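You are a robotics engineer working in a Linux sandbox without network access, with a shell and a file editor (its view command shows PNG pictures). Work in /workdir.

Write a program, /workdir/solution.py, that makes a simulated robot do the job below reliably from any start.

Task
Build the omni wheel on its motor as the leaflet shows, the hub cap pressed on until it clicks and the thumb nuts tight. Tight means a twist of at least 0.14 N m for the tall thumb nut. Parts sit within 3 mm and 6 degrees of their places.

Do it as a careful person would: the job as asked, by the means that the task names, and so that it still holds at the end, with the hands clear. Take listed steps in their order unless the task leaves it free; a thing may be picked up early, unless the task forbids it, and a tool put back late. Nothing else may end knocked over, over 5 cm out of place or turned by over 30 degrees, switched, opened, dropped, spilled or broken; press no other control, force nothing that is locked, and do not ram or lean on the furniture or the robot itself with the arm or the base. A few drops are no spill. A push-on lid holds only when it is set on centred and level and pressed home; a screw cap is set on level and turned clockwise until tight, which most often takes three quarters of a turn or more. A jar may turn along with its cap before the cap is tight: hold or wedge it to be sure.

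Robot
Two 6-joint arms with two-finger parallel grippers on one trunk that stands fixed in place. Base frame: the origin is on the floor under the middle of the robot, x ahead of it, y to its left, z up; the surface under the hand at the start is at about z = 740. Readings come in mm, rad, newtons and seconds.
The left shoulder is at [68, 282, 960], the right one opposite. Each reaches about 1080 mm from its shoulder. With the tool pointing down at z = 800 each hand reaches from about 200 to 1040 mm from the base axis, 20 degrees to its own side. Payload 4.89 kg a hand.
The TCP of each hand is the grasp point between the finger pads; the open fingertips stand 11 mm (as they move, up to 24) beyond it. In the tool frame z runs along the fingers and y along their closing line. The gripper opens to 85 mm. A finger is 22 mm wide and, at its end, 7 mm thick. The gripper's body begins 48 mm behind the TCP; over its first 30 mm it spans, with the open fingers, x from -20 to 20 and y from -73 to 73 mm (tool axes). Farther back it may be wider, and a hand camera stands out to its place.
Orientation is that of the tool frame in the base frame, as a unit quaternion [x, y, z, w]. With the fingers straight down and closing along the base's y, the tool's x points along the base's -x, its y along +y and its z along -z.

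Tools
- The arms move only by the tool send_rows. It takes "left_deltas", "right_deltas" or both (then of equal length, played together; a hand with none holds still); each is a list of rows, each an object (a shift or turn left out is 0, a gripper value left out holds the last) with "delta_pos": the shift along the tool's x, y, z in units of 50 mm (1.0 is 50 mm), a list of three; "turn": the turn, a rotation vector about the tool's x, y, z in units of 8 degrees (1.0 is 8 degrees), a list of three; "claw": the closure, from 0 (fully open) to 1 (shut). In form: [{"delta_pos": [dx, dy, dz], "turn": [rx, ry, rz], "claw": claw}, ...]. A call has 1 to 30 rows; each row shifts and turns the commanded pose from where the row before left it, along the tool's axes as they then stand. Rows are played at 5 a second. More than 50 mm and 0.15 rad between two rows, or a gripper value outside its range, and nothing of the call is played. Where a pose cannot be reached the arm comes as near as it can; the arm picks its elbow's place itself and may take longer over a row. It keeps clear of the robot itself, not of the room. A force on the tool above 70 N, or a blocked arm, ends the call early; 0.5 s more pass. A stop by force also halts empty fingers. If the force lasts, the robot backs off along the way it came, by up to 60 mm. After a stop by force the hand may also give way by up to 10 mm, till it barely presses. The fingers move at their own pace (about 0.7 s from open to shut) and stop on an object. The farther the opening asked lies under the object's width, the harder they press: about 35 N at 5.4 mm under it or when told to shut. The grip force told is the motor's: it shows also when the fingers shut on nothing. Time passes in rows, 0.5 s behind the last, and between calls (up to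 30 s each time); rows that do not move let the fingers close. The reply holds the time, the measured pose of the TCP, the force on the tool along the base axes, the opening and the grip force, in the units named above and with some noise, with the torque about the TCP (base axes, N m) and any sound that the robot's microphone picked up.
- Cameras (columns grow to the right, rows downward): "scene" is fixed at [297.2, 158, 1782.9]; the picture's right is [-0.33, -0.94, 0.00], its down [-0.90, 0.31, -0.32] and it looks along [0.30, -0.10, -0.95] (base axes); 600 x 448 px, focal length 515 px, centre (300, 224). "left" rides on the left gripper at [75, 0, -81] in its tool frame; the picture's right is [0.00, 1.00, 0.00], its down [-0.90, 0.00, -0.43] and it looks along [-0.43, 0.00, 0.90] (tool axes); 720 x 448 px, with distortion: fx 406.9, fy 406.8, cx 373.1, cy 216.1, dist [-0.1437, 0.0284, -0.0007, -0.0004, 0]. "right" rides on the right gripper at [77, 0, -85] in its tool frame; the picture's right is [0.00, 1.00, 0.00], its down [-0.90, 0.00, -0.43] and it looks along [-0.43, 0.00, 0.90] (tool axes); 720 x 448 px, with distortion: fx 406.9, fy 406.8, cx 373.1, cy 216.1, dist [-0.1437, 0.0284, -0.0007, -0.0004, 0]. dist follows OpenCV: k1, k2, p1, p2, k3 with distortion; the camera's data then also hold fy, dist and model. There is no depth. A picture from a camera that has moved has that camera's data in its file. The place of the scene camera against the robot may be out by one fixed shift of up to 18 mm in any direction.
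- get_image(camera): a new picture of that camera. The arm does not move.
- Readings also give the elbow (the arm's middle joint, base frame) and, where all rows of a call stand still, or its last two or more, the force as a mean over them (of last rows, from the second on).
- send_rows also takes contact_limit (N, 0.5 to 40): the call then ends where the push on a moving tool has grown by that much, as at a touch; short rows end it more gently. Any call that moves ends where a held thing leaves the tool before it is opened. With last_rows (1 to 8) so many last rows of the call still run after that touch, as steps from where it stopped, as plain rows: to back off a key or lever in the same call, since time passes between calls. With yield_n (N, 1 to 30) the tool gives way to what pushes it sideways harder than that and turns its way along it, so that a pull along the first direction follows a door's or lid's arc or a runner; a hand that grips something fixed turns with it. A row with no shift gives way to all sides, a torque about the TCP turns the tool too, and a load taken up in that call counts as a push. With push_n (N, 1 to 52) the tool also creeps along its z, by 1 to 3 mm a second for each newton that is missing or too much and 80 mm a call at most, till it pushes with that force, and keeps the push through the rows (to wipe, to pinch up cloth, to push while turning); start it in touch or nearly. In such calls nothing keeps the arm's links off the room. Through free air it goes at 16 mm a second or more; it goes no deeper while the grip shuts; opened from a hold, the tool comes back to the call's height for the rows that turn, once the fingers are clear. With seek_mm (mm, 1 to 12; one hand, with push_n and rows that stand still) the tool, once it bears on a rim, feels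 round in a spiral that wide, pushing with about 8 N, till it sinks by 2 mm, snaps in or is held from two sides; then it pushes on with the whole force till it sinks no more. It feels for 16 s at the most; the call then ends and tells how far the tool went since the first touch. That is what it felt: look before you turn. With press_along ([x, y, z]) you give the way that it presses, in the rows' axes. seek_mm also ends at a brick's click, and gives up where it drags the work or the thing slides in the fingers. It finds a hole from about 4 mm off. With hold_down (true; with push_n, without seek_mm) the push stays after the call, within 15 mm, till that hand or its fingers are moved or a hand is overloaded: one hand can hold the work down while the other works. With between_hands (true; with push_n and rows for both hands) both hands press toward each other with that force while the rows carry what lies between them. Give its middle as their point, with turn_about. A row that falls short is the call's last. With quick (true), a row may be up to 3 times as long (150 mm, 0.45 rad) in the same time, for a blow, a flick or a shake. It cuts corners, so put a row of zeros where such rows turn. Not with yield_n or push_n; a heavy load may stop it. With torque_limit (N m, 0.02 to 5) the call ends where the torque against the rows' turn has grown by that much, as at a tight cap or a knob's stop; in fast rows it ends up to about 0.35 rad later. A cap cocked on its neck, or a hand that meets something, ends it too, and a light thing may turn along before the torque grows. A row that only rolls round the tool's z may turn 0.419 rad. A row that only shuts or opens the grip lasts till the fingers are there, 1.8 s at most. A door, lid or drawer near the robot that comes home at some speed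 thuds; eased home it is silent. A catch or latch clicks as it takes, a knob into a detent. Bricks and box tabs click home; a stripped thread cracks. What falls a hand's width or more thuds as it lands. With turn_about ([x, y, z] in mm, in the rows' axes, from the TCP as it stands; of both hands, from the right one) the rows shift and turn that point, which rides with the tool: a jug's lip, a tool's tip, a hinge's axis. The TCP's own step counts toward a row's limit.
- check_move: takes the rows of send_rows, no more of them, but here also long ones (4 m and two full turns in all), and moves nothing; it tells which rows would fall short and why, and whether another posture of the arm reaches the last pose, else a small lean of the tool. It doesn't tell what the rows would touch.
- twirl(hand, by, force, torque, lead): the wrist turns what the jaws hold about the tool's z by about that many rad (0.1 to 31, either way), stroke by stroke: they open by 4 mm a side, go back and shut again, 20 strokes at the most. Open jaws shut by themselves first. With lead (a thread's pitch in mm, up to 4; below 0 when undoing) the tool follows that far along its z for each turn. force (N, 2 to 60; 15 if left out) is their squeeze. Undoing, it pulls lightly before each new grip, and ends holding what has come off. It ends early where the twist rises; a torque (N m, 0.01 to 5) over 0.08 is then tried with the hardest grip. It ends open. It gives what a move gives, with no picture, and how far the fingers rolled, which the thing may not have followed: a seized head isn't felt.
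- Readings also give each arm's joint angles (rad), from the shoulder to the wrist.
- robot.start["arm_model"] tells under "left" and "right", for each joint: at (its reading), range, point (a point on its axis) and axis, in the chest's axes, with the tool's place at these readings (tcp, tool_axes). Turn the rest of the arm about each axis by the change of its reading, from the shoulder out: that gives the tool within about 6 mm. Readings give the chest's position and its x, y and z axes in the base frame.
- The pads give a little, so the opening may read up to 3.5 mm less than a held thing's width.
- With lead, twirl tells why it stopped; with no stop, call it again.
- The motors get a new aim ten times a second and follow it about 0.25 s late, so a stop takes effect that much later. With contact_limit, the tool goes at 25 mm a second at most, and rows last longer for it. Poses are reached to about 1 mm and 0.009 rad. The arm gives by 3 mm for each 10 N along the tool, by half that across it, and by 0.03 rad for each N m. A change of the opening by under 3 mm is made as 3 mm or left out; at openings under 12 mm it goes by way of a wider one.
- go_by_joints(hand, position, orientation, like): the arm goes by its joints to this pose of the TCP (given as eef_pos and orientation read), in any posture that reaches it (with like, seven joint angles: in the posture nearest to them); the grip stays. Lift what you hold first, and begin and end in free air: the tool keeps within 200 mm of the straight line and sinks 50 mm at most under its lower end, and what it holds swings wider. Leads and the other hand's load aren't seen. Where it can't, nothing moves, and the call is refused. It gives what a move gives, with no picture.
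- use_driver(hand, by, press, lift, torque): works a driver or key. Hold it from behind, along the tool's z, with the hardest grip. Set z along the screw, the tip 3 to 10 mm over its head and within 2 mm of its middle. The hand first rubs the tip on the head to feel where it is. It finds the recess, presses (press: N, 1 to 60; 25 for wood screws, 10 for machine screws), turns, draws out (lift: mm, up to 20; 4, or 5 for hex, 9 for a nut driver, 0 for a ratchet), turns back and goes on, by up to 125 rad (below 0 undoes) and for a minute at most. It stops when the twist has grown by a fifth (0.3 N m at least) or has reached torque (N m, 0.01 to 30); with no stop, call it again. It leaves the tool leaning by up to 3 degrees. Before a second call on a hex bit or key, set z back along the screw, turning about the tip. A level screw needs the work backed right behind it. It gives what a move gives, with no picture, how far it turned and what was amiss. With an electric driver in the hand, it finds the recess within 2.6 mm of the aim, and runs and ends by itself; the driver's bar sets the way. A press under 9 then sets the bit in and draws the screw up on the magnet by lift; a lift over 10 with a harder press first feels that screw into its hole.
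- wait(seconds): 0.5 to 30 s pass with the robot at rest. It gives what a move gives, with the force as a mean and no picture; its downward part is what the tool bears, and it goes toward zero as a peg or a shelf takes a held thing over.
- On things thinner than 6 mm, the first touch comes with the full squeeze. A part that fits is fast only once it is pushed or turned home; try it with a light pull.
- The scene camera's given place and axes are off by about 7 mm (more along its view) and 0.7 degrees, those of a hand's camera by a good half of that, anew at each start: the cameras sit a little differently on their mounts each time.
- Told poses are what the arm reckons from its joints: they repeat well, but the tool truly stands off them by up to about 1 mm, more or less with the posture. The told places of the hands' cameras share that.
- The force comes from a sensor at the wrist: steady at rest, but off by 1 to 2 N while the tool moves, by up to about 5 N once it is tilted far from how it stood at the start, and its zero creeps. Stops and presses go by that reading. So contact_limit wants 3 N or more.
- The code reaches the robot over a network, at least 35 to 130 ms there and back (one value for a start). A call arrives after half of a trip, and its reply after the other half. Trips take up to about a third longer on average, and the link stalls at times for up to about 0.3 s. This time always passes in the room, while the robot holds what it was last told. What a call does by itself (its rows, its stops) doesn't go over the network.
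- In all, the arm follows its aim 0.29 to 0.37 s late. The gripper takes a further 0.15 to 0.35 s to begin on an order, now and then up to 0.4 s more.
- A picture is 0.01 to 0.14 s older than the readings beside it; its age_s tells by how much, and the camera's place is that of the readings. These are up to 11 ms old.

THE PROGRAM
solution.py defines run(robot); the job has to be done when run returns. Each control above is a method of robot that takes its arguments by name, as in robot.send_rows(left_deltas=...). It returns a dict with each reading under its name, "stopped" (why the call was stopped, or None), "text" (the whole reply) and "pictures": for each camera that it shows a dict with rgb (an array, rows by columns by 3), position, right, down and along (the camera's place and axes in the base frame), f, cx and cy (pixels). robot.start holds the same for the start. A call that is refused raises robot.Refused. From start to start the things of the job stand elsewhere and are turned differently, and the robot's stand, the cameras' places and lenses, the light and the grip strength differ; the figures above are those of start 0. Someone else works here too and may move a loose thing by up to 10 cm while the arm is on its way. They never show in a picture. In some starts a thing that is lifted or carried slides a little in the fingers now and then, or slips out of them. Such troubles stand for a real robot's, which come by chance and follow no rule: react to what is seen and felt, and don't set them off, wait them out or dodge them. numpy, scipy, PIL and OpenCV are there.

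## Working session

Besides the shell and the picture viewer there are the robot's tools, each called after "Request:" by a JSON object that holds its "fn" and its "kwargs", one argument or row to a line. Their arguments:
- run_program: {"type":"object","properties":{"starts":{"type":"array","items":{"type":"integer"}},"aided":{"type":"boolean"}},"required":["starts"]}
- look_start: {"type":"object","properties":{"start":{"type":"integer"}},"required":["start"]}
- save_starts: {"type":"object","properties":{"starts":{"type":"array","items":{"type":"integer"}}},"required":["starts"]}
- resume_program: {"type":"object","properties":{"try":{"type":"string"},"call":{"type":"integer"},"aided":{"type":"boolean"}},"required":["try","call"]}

Start 0 reads:
time: 0.0
left_eef_pos: [687.1, 323.3, 1039.2]
left_orientation: [0.0, 1.0, 0.0, 0.0]
left_ft_force: [0.0, 0.0, 0.0]
left_ft_torque: [0.0, 0.0, 0.0]
left_width: 85.1
left_grasp_force: 0.1
left_joint angles: [-0.059, 0.328, 0.0, 1.452, 1.78, 1.571, -0.059]
left_elbow: [197.0, 421.1, 1362.0]
right_eef_pos: [594.2, -222.0, 1033.0]
right_orientation: [0.0, 1.0, 0.0, 0.0]
right_ft_force: [0.0, 0.0, 0.0]
right_ft_torque: [0.0, 0.0, 0.0]
right_width: 85.1
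right_grasp_force: 0.0
right_joint angles: [0.117, 0.178, 0.0, 1.658, 1.836, 1.571, 0.117]
right_elbow: [134.0, -404.1, 1378.0]
chest position: [-0.0, -0.1, 960.0]
chest axes: [[1.0, 0.0, 0.0], [0.0, 1.0, 0.0], [0.0, 0.0, 1.0]]
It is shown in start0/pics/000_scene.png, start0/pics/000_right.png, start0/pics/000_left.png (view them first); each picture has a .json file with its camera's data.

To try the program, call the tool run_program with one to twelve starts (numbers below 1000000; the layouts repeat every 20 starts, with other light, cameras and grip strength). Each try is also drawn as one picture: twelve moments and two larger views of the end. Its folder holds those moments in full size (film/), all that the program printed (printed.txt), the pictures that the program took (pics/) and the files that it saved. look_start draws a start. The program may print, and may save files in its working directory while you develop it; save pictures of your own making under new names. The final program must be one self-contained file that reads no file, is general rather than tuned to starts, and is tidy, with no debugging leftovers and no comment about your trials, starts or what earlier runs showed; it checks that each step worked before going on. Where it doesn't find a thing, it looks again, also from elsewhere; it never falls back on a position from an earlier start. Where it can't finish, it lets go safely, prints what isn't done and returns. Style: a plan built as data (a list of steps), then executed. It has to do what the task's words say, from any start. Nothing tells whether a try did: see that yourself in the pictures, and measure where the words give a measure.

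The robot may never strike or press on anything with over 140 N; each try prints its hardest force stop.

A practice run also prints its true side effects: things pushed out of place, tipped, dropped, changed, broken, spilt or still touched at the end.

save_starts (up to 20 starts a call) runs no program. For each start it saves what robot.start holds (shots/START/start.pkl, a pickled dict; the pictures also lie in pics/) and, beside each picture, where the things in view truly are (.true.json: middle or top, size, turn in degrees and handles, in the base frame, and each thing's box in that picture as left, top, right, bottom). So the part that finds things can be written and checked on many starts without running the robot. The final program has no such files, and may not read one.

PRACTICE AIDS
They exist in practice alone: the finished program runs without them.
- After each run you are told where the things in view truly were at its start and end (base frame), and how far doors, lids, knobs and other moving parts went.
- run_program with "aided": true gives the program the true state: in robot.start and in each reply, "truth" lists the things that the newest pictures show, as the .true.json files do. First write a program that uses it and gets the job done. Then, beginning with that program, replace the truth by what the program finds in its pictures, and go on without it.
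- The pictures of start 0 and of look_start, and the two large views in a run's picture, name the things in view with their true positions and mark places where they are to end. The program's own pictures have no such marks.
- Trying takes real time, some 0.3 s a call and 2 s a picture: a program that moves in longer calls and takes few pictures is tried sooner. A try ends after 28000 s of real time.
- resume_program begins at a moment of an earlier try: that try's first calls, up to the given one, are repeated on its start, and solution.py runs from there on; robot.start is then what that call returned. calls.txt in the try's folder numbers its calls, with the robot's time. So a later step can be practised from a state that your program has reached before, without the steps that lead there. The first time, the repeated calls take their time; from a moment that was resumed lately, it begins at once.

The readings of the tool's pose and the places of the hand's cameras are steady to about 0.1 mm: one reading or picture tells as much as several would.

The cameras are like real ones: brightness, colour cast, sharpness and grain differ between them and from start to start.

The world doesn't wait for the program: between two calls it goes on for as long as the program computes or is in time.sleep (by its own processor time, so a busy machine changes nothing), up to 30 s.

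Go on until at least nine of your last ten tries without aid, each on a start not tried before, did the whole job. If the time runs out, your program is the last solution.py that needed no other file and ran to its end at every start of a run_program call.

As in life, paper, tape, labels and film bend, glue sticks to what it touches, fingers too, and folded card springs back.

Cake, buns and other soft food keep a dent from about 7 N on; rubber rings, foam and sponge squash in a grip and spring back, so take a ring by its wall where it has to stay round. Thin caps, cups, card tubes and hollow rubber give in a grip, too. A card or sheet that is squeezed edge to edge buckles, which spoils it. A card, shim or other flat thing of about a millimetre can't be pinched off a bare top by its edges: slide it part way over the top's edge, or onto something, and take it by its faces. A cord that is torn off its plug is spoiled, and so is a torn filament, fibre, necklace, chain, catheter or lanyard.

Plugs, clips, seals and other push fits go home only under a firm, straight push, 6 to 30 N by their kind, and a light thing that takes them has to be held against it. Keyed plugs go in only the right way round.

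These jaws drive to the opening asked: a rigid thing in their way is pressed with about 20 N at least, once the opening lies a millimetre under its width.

```bash
cd /workdir; ls -laR . | head -50; for f in start0/pics/*.json; do echo $f; cat $f; echo; done; nproc; python3 -V
```

```text
.:
total 16
drwxr-xr-x  4 agent agent 4096 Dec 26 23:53 .
drwxr-xr-x 22 root  root  4096 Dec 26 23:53 ..
drwxr-xr-x  2 agent agent 4096 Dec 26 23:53 pics
drwxr-xr-x  3 agent agent 4096 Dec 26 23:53 start0

./pics:
total 8
drwxr-xr-x 2 agent agent 4096 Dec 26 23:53 .
drwxr-xr-x 4 agent agent 4096 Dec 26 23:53 ..

./start0:
total 12
drwxr-xr-x 3 agent agent 4096 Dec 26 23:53 .
drwxr-xr-x 4 agent agent 4096 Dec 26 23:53 ..
drwxr-xr-x 2 agent agent 4096 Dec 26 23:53 pics

./start0/pics:
total 1272
drwxr-xr-x 2 agent agent   4096 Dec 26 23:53 .
drwxr-xr-x 3 agent agent   4096 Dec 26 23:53 ..
-rw-r--r-- 1 agent agent    274 Jan  1  1970 000_left.json
-rw-r--r-- 1 agent agent 381834 Jan  1  1970 000_left.png
-rw-r--r-- 1 agent agent    276 Jan  1  1970 000_right.json
-rw-r--r-- 1 agent agent 448003 Jan  1  1970 000_right.png
-rw-r--r-- 1 agent agent    197 Jan  1  1970 000_scene.json
-rw-r--r-- 1 agent agent 445790 Jan  1  1970 000_scene.png
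start0/pics/000_left.json
{"position": [611.5, 323.2, 1119.8], "right": [0.0005, 1.0, -0.0007], "down": [0.9026, -0.0001, 0.4304], "along": [0.4304, -0.0009, -0.9026], "f": 406.9, "cx": 373.1, "cy": 216.1, "fy": 406.8, "dist": [-0.1437, 0.0284, -0.0007, -0.0004, 0], "model": "radial", "age_s": 0.03}
start0/pics/000_right.json
{"position": [517.3, -221.2, 1116.7], "right": [0.0005, 1.0, -0.0003], "down": [0.9027, -0.0004, 0.4304], "along": [0.4304, -0.0005, -0.9027], "f": 406.9, "cx": 373.1, "cy": 216.1, "fy": 406.8, "dist": [-0.1437, 0.0284, -0.0007, -0.0004, 0], "model": "radial", "age_s": 0.044}
start0/pics/000_scene.json
{"position": [297.2, 158.0, 1782.9], "right": [-0.3273, -0.9449, 0.0], "down": [-0.8967, 0.3106, -0.3155], "along": [0.2981, -0.1033, -0.9489], "f": 514.7, "cx": 300.0, "cy": 224.0, "age_s": 0.039}
2
Python 3.13.15
```

View /workdir/start0/pics/000_scene.png

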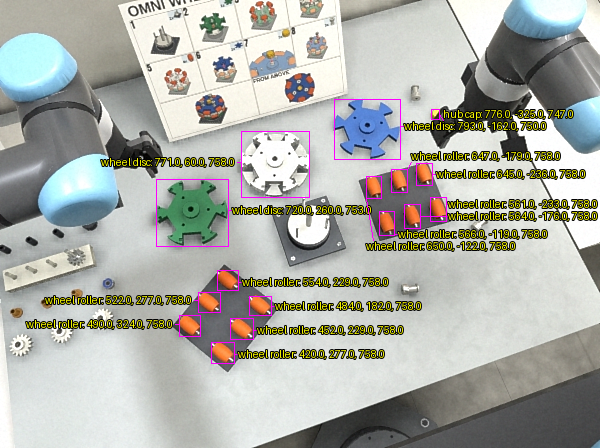

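View /workdir/start0/pics/000_right.png

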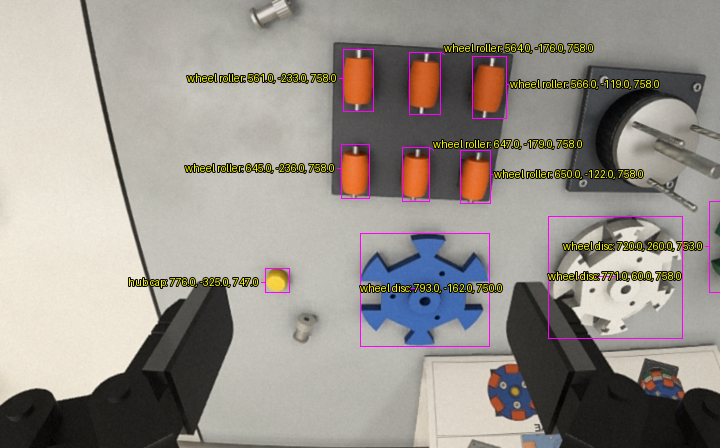

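View /workdir/start0/pics/000_left.png

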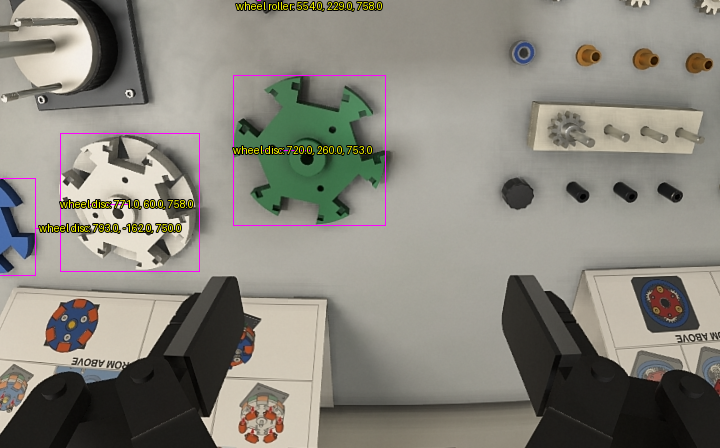

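Request:
{"fn": "save_starts", "kwargs": {
  "starts": [0,1,2,3,4,5,6,7,8,9,10,11,12,13,14,15,16,17,18,19]
}}

```text
shots/0: start.pkl, pics/000_scene.true.json, pics/000_right.true.json, pics/000_left.true.json
shots/1: start.pkl, pics/000_scene.true.json, pics/000_right.true.json, pics/000_left.true.json
shots/2: start.pkl, pics/000_scene.true.json, pics/000_right.true.json, pics/000_left.true.json
shots/3: start.pkl, pics/000_scene.true.json, pics/000_right.true.json, pics/000_left.true.json
shots/4: start.pkl, pics/000_scene.true.json, pics/000_right.true.json, pics/000_left.true.json
shots/5: start.pkl, pics/000_scene.true.json, pics/000_right.true.json, pics/000_left.true.json
shots/6: start.pkl, pics/000_scene.true.json, pics/000_right.true.json, pics/000_left.true.json
shots/7: start.pkl, pics/000_scene.true.json, pics/000_right.true.json, pics/000_left.true.json
shots/8: start.pkl, pics/000_scene.true.json, pics/000_right.true.json, pics/000_left.true.json
shots/9: start.pkl, pics/000_scene.true.json, pics/000_right.true.json, pics/000_left.true.json
shots/10: start.pkl, pics/000_scene.true.json, pics/000_right.true.json, pics/000_left.true.json
shots/11: start.pkl, pics/000_scene.true.json, pics/000_right.true.json, pics/000_left.true.json
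shots/12: start.pkl, pics/000_scene.true.json, pics/000_right.true.json, pics/000_left.true.json
shots/13: start.pkl, pics/000_scene.true.json, pics/000_right.true.json, pics/000_left.true.json
shots/14: start.pkl, pics/000_scene.true.json, pics/000_right.true.json, pics/000_left.true.json
shots/15: start.pkl, pics/000_scene.true.json, pics/000_right.true.json, pics/000_left.true.json
shots/16: start.pkl, pics/000_scene.true.json, pics/000_right.true.json, pics/000_left.true.json
shots/17: start.pkl, pics/000_scene.true.json, pics/000_right.true.json, pics/000_left.true.json
shots/18: start.pkl, pics/000_scene.true.json, pics/000_right.true.json, pics/000_left.true.json
shots/19: start.pkl, pics/000_scene.true.json, pics/000_right.true.json, pics/000_left.true.json
```

```bash
cd /workdir; ls -R shots/0; for f in shots/0/pics/*.true.json; do echo $f; cat $f; echo; done; python3 -c "
import pickle
d=pickle.load(open('shots/0/start.pkl','rb'))
for k,v in d.items():
    if k=='pictures':
        for c,p in v.items(): print(c,{a:(b.shape if hasattr(b,'shape') and a=='rgb' else b) for a,b in p.items()})
    else: print(k,repr(v))
"; pip list 2>/dev/null
```

```text
shots/0:
pics
start.pkl

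shots/0/pics:
000_left.json
000_left.png
000_left.true.json
000_right.json
000_right.png
000_right.true.json
000_scene.json
000_scene.png
000_scene.true.json
shots/0/pics/000_left.true.json
{"time_s": 0.0, "things": [{"name": "wheel disc", "centre": [720.0, 260.0, 753.0], "size": [141.0, 147.0, 26.0], "yaw": -74.0, "tilt": 0, "foot_top_z": [740.0, 766.0], "box": [233, 75, 385, 225]}, {"name": "wheel disc", "centre": [771.0, 60.0, 758.0], "size": [147.0, 147.0, 36.0], "yaw": -170.0, "tilt": 0, "foot_top_z": [740.0, 776.0], "box": [60, 133, 199, 271]}, {"name": "wheel disc", "centre": [793.0, -162.0, 750.0], "size": [147.0, 141.0, 21.0], "yaw": 180.0, "tilt": 0, "foot_top_z": [740.0, 761.0], "box": [-13, 178, 35, 275]}, {"name": "wheel roller", "centre": [420.0, 277.0, 758.0], "size": [26.0, 26.0, 52.0], "yaw": 124.0, "tilt": 90, "foot_top_z": [745.0, 770.0]}, {"name": "wheel roller", "centre": [452.0, 229.0, 758.0], "size": [26.0, 26.0, 52.0], "yaw": 124.0, "tilt": 90, "foot_top_z": [745.0, 770.0]}, {"name": "wheel roller", "centre": [484.0, 182.0, 758.0], "size": [26.0, 26.0, 52.0], "yaw": 124.0, "tilt": 90, "foot_top_z": [745.0, 770.0]}, {"name": "wheel roller", "centre": [490.0, 324.0, 758.0], "size": [26.0, 26.0, 52.0], "yaw": 124.0, "tilt": 90, "foot_top_z": [745.0, 770.0]}, {"name": "wheel roller", "centre": [522.0, 277.0, 758.0], "size": [26.0, 26.0, 52.0], "yaw": 124.0, "tilt": 90, "foot_top_z": [745.0, 770.0]}, {"name": "wheel roller", "centre": [554.0, 229.0, 758.0], "size": [26.0, 26.0, 52.0], "yaw": 124.0, "tilt": 90, "foot_top_z": [745.0, 770.0], "box": [236, -43, 285, -3]}, {"name": "wheel roller", "centre": [566.0, -119.0, 758.0], "size": [26.0, 26.0, 52.0], "yaw": 87.0, "tilt": 90, "foot_top_z": [745.0, 770.0]}, {"name": "wheel roller", "centre": [564.0, -176.0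, 758.0], "size": [26.0, 26.0, 52.0], "yaw": 87.0, "tilt": 90, "foot_top_z": [745.0, 770.0]}, {"name": "wheel roller", "centre": [561.0, -233.0, 758.0], "size": [26.0, 26.0, 52.0], "yaw": 87.0, "tilt": 90, "foot_top_z": [745.0, 770.0]}, {"name": "wheel roller", "centre": [650.0, -122.0, 758.0], "size": [26.0, 26.0, 52.0], "yaw": 87.0, "tilt": 90, "foot_top_z": [745.0, 770.0]}, {"name": "wheel roller", "centre": [647.0, -179.0, 758.0], "size": [26.0, 26.0, 52.0], "yaw": 87.0, "tilt": 90, "foot_top_z": [745.0, 770.0]}, {"name": "wheel roller", "centre": [645.0, -236.0, 758.0], "size": [26.0, 26.0, 52.0], "yaw": 87.0, "tilt": 90, "foot_top_z": [745.0, 770.0]}, {"name": "hub cap", "centre": [776.0, -325.0, 747.0], "size": [24.0, 24.0, 14.0], "yaw": 1.0, "tilt": 0, "foot_top_z": [740.0, 753.0]}]}
shots/0/pics/000_right.true.json
{"time_s": 0.0, "things": [{"name": "wheel disc", "centre": [720.0, 260.0, 753.0], "size": [141.0, 147.0, 26.0], "yaw": -74.0, "tilt": 0, "foot_top_z": [740.0, 766.0], "box": [709, 201, 759, 292]}, {"name": "wheel disc", "centre": [771.0, 60.0, 758.0], "size": [147.0, 147.0, 36.0], "yaw": -170.0, "tilt": 0, "foot_top_z": [740.0, 776.0], "box": [548, 216, 682, 338]}, {"name": "wheel disc", "centre": [793.0, -162.0, 750.0], "size": [147.0, 141.0, 21.0], "yaw": 180.0, "tilt": 0, "foot_top_z": [740.0, 761.0], "box": [360, 233, 489, 346]}, {"name": "wheel roller", "centre": [420.0, 277.0, 758.0], "size": [26.0, 26.0, 52.0], "yaw": 124.0, "tilt": 90, "foot_top_z": [745.0, 770.0]}, {"name": "wheel roller", "centre": [452.0, 229.0, 758.0], "size": [26.0, 26.0, 52.0], "yaw": 124.0, "tilt": 90, "foot_top_z": [745.0, 770.0]}, {"name": "wheel roller", "centre": [484.0, 182.0, 758.0], "size": [26.0, 26.0, 52.0], "yaw": 124.0, "tilt": 90, "foot_top_z": [745.0, 770.0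]}, {"name": "wheel roller", "centre": [490.0, 324.0, 758.0], "size": [26.0, 26.0, 52.0], "yaw": 124.0, "tilt": 90, "foot_top_z": [745.0, 770.0]}, {"name": "wheel roller", "centre": [522.0, 277.0, 758.0], "size": [26.0, 26.0, 52.0], "yaw": 124.0, "tilt": 90, "foot_top_z": [745.0, 770.0]}, {"name": "wheel roller", "centre": [554.0, 229.0, 758.0], "size": [26.0, 26.0, 52.0], "yaw": 124.0, "tilt": 90, "foot_top_z": [745.0, 770.0]}, {"name": "wheel roller", "centre": [566.0, -119.0, 758.0], "size": [26.0, 26.0, 52.0], "yaw": 87.0, "tilt": 90, "foot_top_z": [745.0, 770.0], "box": [472, 56, 506, 118]}, {"name": "wheel roller", "centre": [564.0, -176.0, 758.0], "size": [26.0, 26.0, 52.0], "yaw": 87.0, "tilt": 90, "foot_top_z": [745.0, 770.0], "box": [409, 52, 440, 114]}, {"name": "wheel roller", "centre": [561.0, -233.0, 758.0], "size": [26.0, 26.0, 52.0], "yaw": 87.0, "tilt": 90, "foot_top_z": [745.0, 770.0], "box": [343, 49, 373, 111]}, {"name": "wheel roller", "centre": [650.0, -122.0, 758.0], "size": [26.0, 26.0, 52.0], "yaw": 87.0, "tilt": 90, "foot_top_z": [745.0, 770.0], "box": [460, 150, 490, 203]}, {"name": "wheel roller", "centre": [647.0, -179.0, 758.0], "size": [26.0, 26.0, 52.0], "yaw": 87.0, "tilt": 90, "foot_top_z": [745.0, 770.0], "box": [402, 147, 429, 201]}, {"name": "wheel roller", "centre": [645.0, -236.0, 758.0], "size": [26.0, 26.0, 52.0], "yaw": 87.0, "tilt": 90, "foot_top_z": [745.0, 770.0], "box": [341, 144, 369, 198]}, {"name": "hub cap", "centre": [776.0, -325.0, 747.0], "size": [24.0, 24.0, 14.0], "yaw": 1.0, "tilt": 0, "foot_top_z": [740.0, 753.0], "box": [265, 268, 289, 292]}]}
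shots/0/pics/000_scene.true.json
{"time_s": 0.0, "things": [{"name": "wheel disc", "centre": [720.0, 260.0, 753.0], "size": [141.0, 147.0, 26.0], "yaw": -74.0, "tilt": 0, "foot_top_z": [740.0, 766.0], "box": [156, 179, 228, 246]}, {"name": "wheel disc", "centre": [771.0, 60.0, 758.0], "size": [147.0, 147.0, 36.0], "yaw": -170.0, "tilt": 0, "foot_top_z": [740.0, 776.0], "box": [241, 131, 309, 197]}, {"name": "wheel disc", "centre": [793.0, -162.0, 750.0], "size": [147.0, 141.0, 21.0], "yaw": 180.0, "tilt": 0, "foot_top_z": [740.0, 761.0], "box": [334, 99, 400, 159]}, {"name": "wheel roller", "centre": [420.0, 277.0, 758.0], "size": [26.0, 26.0, 52.0], "yaw": 124.0, "tilt": 90, "foot_top_z": [745.0, 770.0], "box": [211, 342, 234, 363]}, {"name": "wheel roller", "centre": [452.0, 229.0, 758.0], "size": [26.0, 26.0, 52.0], "yaw": 124.0, "tilt": 90, "foot_top_z": [745.0, 770.0], "box": [230, 318, 253, 339]}, {"name": "wheel roller", "centre": [484.0, 182.0, 758.0], "size": [26.0, 26.0, 52.0], "yaw": 124.0, "tilt": 90, "foot_top_z": [745.0, 770.0], "box": [249, 296, 271, 315]}, {"name": "wheel roller", "centre": [490.0, 324.0, 758.0], "size": [26.0, 26.0, 52.0], "yaw": 124.0, "tilt": 90, "foot_top_z": [745.0, 770.0], "box": [179, 315, 200, 336]}, {"name": "wheel roller", "centre": [522.0, 277.0, 758.0], "size": [26.0, 26.0, 52.0], "yaw": 124.0, "tilt": 90, "foot_top_z": [745.0, 770.0], "box": [198, 292, 220, 312]}, {"name": "wheel roller", "centre": [554.0, 229.0, 758.0], "size": [26.0, 26.0, 52.0], "yaw": 124.0, "tilt": 90, "foot_top_z": [745.0, 770.0], "box": [217, 270, 238, 290]}, {"name": "wheel roller", "centre": [566.0, -119.0, 758.0], "size": [26.0, 26.0, 52.0], "yaw": 87.0, "tilt": 90, "foot_top_z": [745.0, 770.0], "box": [379, 211, 394, 235]}, {"name": "wheel roller",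 "centre": [564.0, -176.0, 758.0], "size": [26.0, 26.0, 52.0], "yaw": 87.0, "tilt": 90, "foot_top_z": [745.0, 770.0], "box": [404, 204, 420, 228]}, {"name": "wheel roller", "centre": [561.0, -233.0, 758.0], "size": [26.0, 26.0, 52.0], "yaw": 87.0, "tilt": 90, "foot_top_z": [745.0, 770.0], "box": [430, 197, 446, 221]}, {"name": "wheel roller", "centre": [650.0, -122.0, 758.0], "size": [26.0, 26.0, 52.0], "yaw": 87.0, "tilt": 90, "foot_top_z": [745.0, 770.0], "box": [366, 176, 381, 198]}, {"name": "wheel roller", "centre": [647.0, -179.0, 758.0], "size": [26.0, 26.0, 52.0], "yaw": 87.0, "tilt": 90, "foot_top_z": [745.0, 770.0], "box": [391, 169, 407, 192]}, {"name": "wheel roller", "centre": [645.0, -236.0, 758.0], "size": [26.0, 26.0, 52.0], "yaw": 87.0, "tilt": 90, "foot_top_z": [745.0, 770.0], "box": [416, 163, 432, 185]}, {"name": "hub cap", "centre": [776.0, -325.0, 747.0], "size": [24.0, 24.0, 14.0], "yaw": 1.0, "tilt": 0, "foot_top_z": [740.0, 753.0], "box": [431, 109, 439, 119]}]}
stopped None
text 'time: 0.0\nleft_eef_pos: [687.1, 323.3, 1039.2]\nleft_orientation: [0.0, 1.0, 0.0, 0.0]\nleft_ft_force: [0.0, 0.0, 0.0]\nleft_ft_torque: [0.0, 0.0, 0.0]\nleft_width: 85.1\nleft_grasp_force: 0.1\nleft_joint angles: [-0.059, 0.328, 0.0, 1.452, 1.78, 1.571, -0.059]\nleft_elbow: [197.0, 421.1, 1362.0]\nright_eef_pos: [594.2, -222.0, 1033.0]\nright_orientation: [0.0, 1.0, 0.0, 0.0]\nright_ft_force: [0.0, 0.0, 0.0]\nright_ft_torque: [0.0, 0.0, 0.0]\nright_width: 85.1\nright_grasp_force: 0.0\nright_joint angles: [0.117, 0.178, 0.0, 1.658, 1.836, 1.571, 0.117]\nright_elbow: [134.0, -404.1, 1378.0]\nchest position: [-0.0, -0.1, 960.0]\nchest axes: [[1.0, 0.0, 0.0], [0.0, 1.0, 0.0], [0.0, 0.0, 1.0]]'
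time 0.0
left_eef_pos [687.1, 323.3, 1039.2]
left_orientation [0.0, 1.0, 0.0, 0.0]
left_ft_force [0.0, 0.0, 0.0]
left_ft_torque [0.0, 0.0, 0.0]
left_width 85.1
left_grasp_force 0.1
left_joint angles [-0.059, 0.328, 0.0, 1.452, 1.78, 1.571, -0.059]
left_elbow [197.0, 421.1, 1362.0]
right_eef_pos [594.2, -222.0, 1033.0]
right_orientation [0.0, 1.0, 0.0, 0.0]
right_ft_force [0.0, 0.0, 0.0]
right_ft_torque [0.0, 0.0, 0.0]
right_width 85.1
right_grasp_force 0.0
right_joint angles [0.117, 0.178, 0.0, 1.658, 1.836, 1.571, 0.117]
right_elbow [134.0, -404.1, 1378.0]
chest position [-0.0, -0.1, 960.0]
chest axes [[1.0, 0.0, 0.0], [0.0, 1.0, 0.0], [0.0, 0.0, 1.0]]
scene {'position': array([ 297.2,  158. , 1782.9]), 'right': array([-0.3273, -0.9449,  0.    ]), 'down': array([-0.8967,  0.3106, -0.3155]), 'along': array([ 0.2981, -0.1033, -0.9489]), 'f': 514.7, 'cx': 300.0, 'cy': 224.0, 'age_s': 0.039, 'rgb': (448, 600, 3)}
right {'position': array([ 517.3, -221.2, 1116.7]), 'right': array([ 5.e-04,  1.e+00, -3.e-04]), 'down': array([ 9.027e-01, -4.000e-04,  4.304e-01]), 'along': array([ 4.304e-01, -5.000e-04, -9.027e-01]), 'f': 406.9, 'cx': 373.1, 'cy': 216.1, 'fy': 406.8, 'dist': array([-0.1437,  0.0284, -0.0007, -0.0004,  0.    ]), 'model': 'radial', 'age_s': 0.044, 'rgb': (448, 720, 3)}
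left {'position': array([ 611.5,  323.2, 1119.8]), 'right': array([ 5.e-04,  1.e+00, -7.e-04]), 'down': array([ 9.026e-01, -1.000e-04,  4.304e-01]), 'along': array([ 4.304e-01, -9.000e-04, -9.026e-01]), 'f': 406.9, 'cx': 373.1, 'cy': 216.1, 'fy': 406.8, 'dist': array([-0.1437,  0.0284, -0.0007, -0.0004,  0.    ]), 'model': 'radial', 'age_s': 0.03, 'rgb': (448, 720, 3)}
arm_model {'left': {'at': [-0.05969, 0.32812, 0.0, 1.45142, 1.77954, 1.5708, -0.05952], 'range': [[-2.96706, 2.96706], [-1.65806, 1.95477], [0.0, 0.0], [0.03491, 2.86234], [-1.15192, 4.76475], [-2.96706, 2.96706], [-3.05433, 3.05433]], 'point': [[60.0, 420.0, 0.0], [68.2, 282.2, 0.0], [68.2, 282.2, 0.0], [197.1, 421.2, 402.3], [579.9, 444.0, 321.1], [587.5, 317.3, 321.1], [687.3, 323.2, 221.1]], 'axis': [[0.0, 0.0, -1.0], [-0.0596, 0.9982, 0.0], [0.0, 0.0, 0.0], [-0.0596, 0.9982, 0.0], [0.0596, -0.9982, 0.0], [0.9982, 0.0596, -0.0001], [0.0001, 0.0001, 1.0]], 'slides': [False, False, False, False, False, False, False], 'tcp': [687.3, 323.2, 79.0], 'tool_axes': [[-1.0, -0.0002, 0.0001], [-0.0002, 1.0, -0.0001], [-0.0001, -0.0001, -1.0]]}, 'right': {'at': [0.11764, 0.17872, 0.0, 1.65859, 1.83696, 1.5708, 0.11764], 'range': [[-2.96706, 2.96706], [-1.65806, 1.95477], [0.0, 0.0], [0.03491, 2.86234], [-1.15192, 4.76475], [-2.96706, 2.96706], [-3.05433, 3.05433]], 'point': [[60.0, -420.0, 0.0], [43.8, -283.0, 0.0], [43.8, -283.0, 0.0], [134.2, -404.2, 418.2], [509.8, -359.8, 315.0], [494.9, -233.7, 315.0], [594.2, -222.0, 215.0]], 'axis': [[0.0, 0.0, 1.0], [-0.1173, 0.9931, 0.0], [0.0, 0.0, 0.0], [-0.1173, 0.9931, 0.0], [0.1173, -0.9931, 0.0], [-0.9931, -0.1173, 0.0003], [-0.0003, -0.0001, -1.0]], 'slides': [False, False, False, False, False, False, False], 'tcp': [594.1, -222.0, 73.0], 'tool_axes': [[-1.0, 0.0,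 0.0003], [0.0, 1.0, -0.0001], [-0.0003, -0.0001, -1.0]]}}
```

```bash
cd /workdir; mkdir -p tmp; python3 -c "
from PIL import Image
import pickle
for g in range(5):
    im=Image.new('RGB',(1200,896))
    for i in range(4):
        d=pickle.load(open(f'shots/{g*4+i}/start.pkl','rb'))
        im.paste(Image.fromarray(d['pictures']['scene']['rgb']),((i%2)*600,(i//2)*448))
    im.save(f'tmp/sc{g}.png')
"
```

```text
(no output)
```

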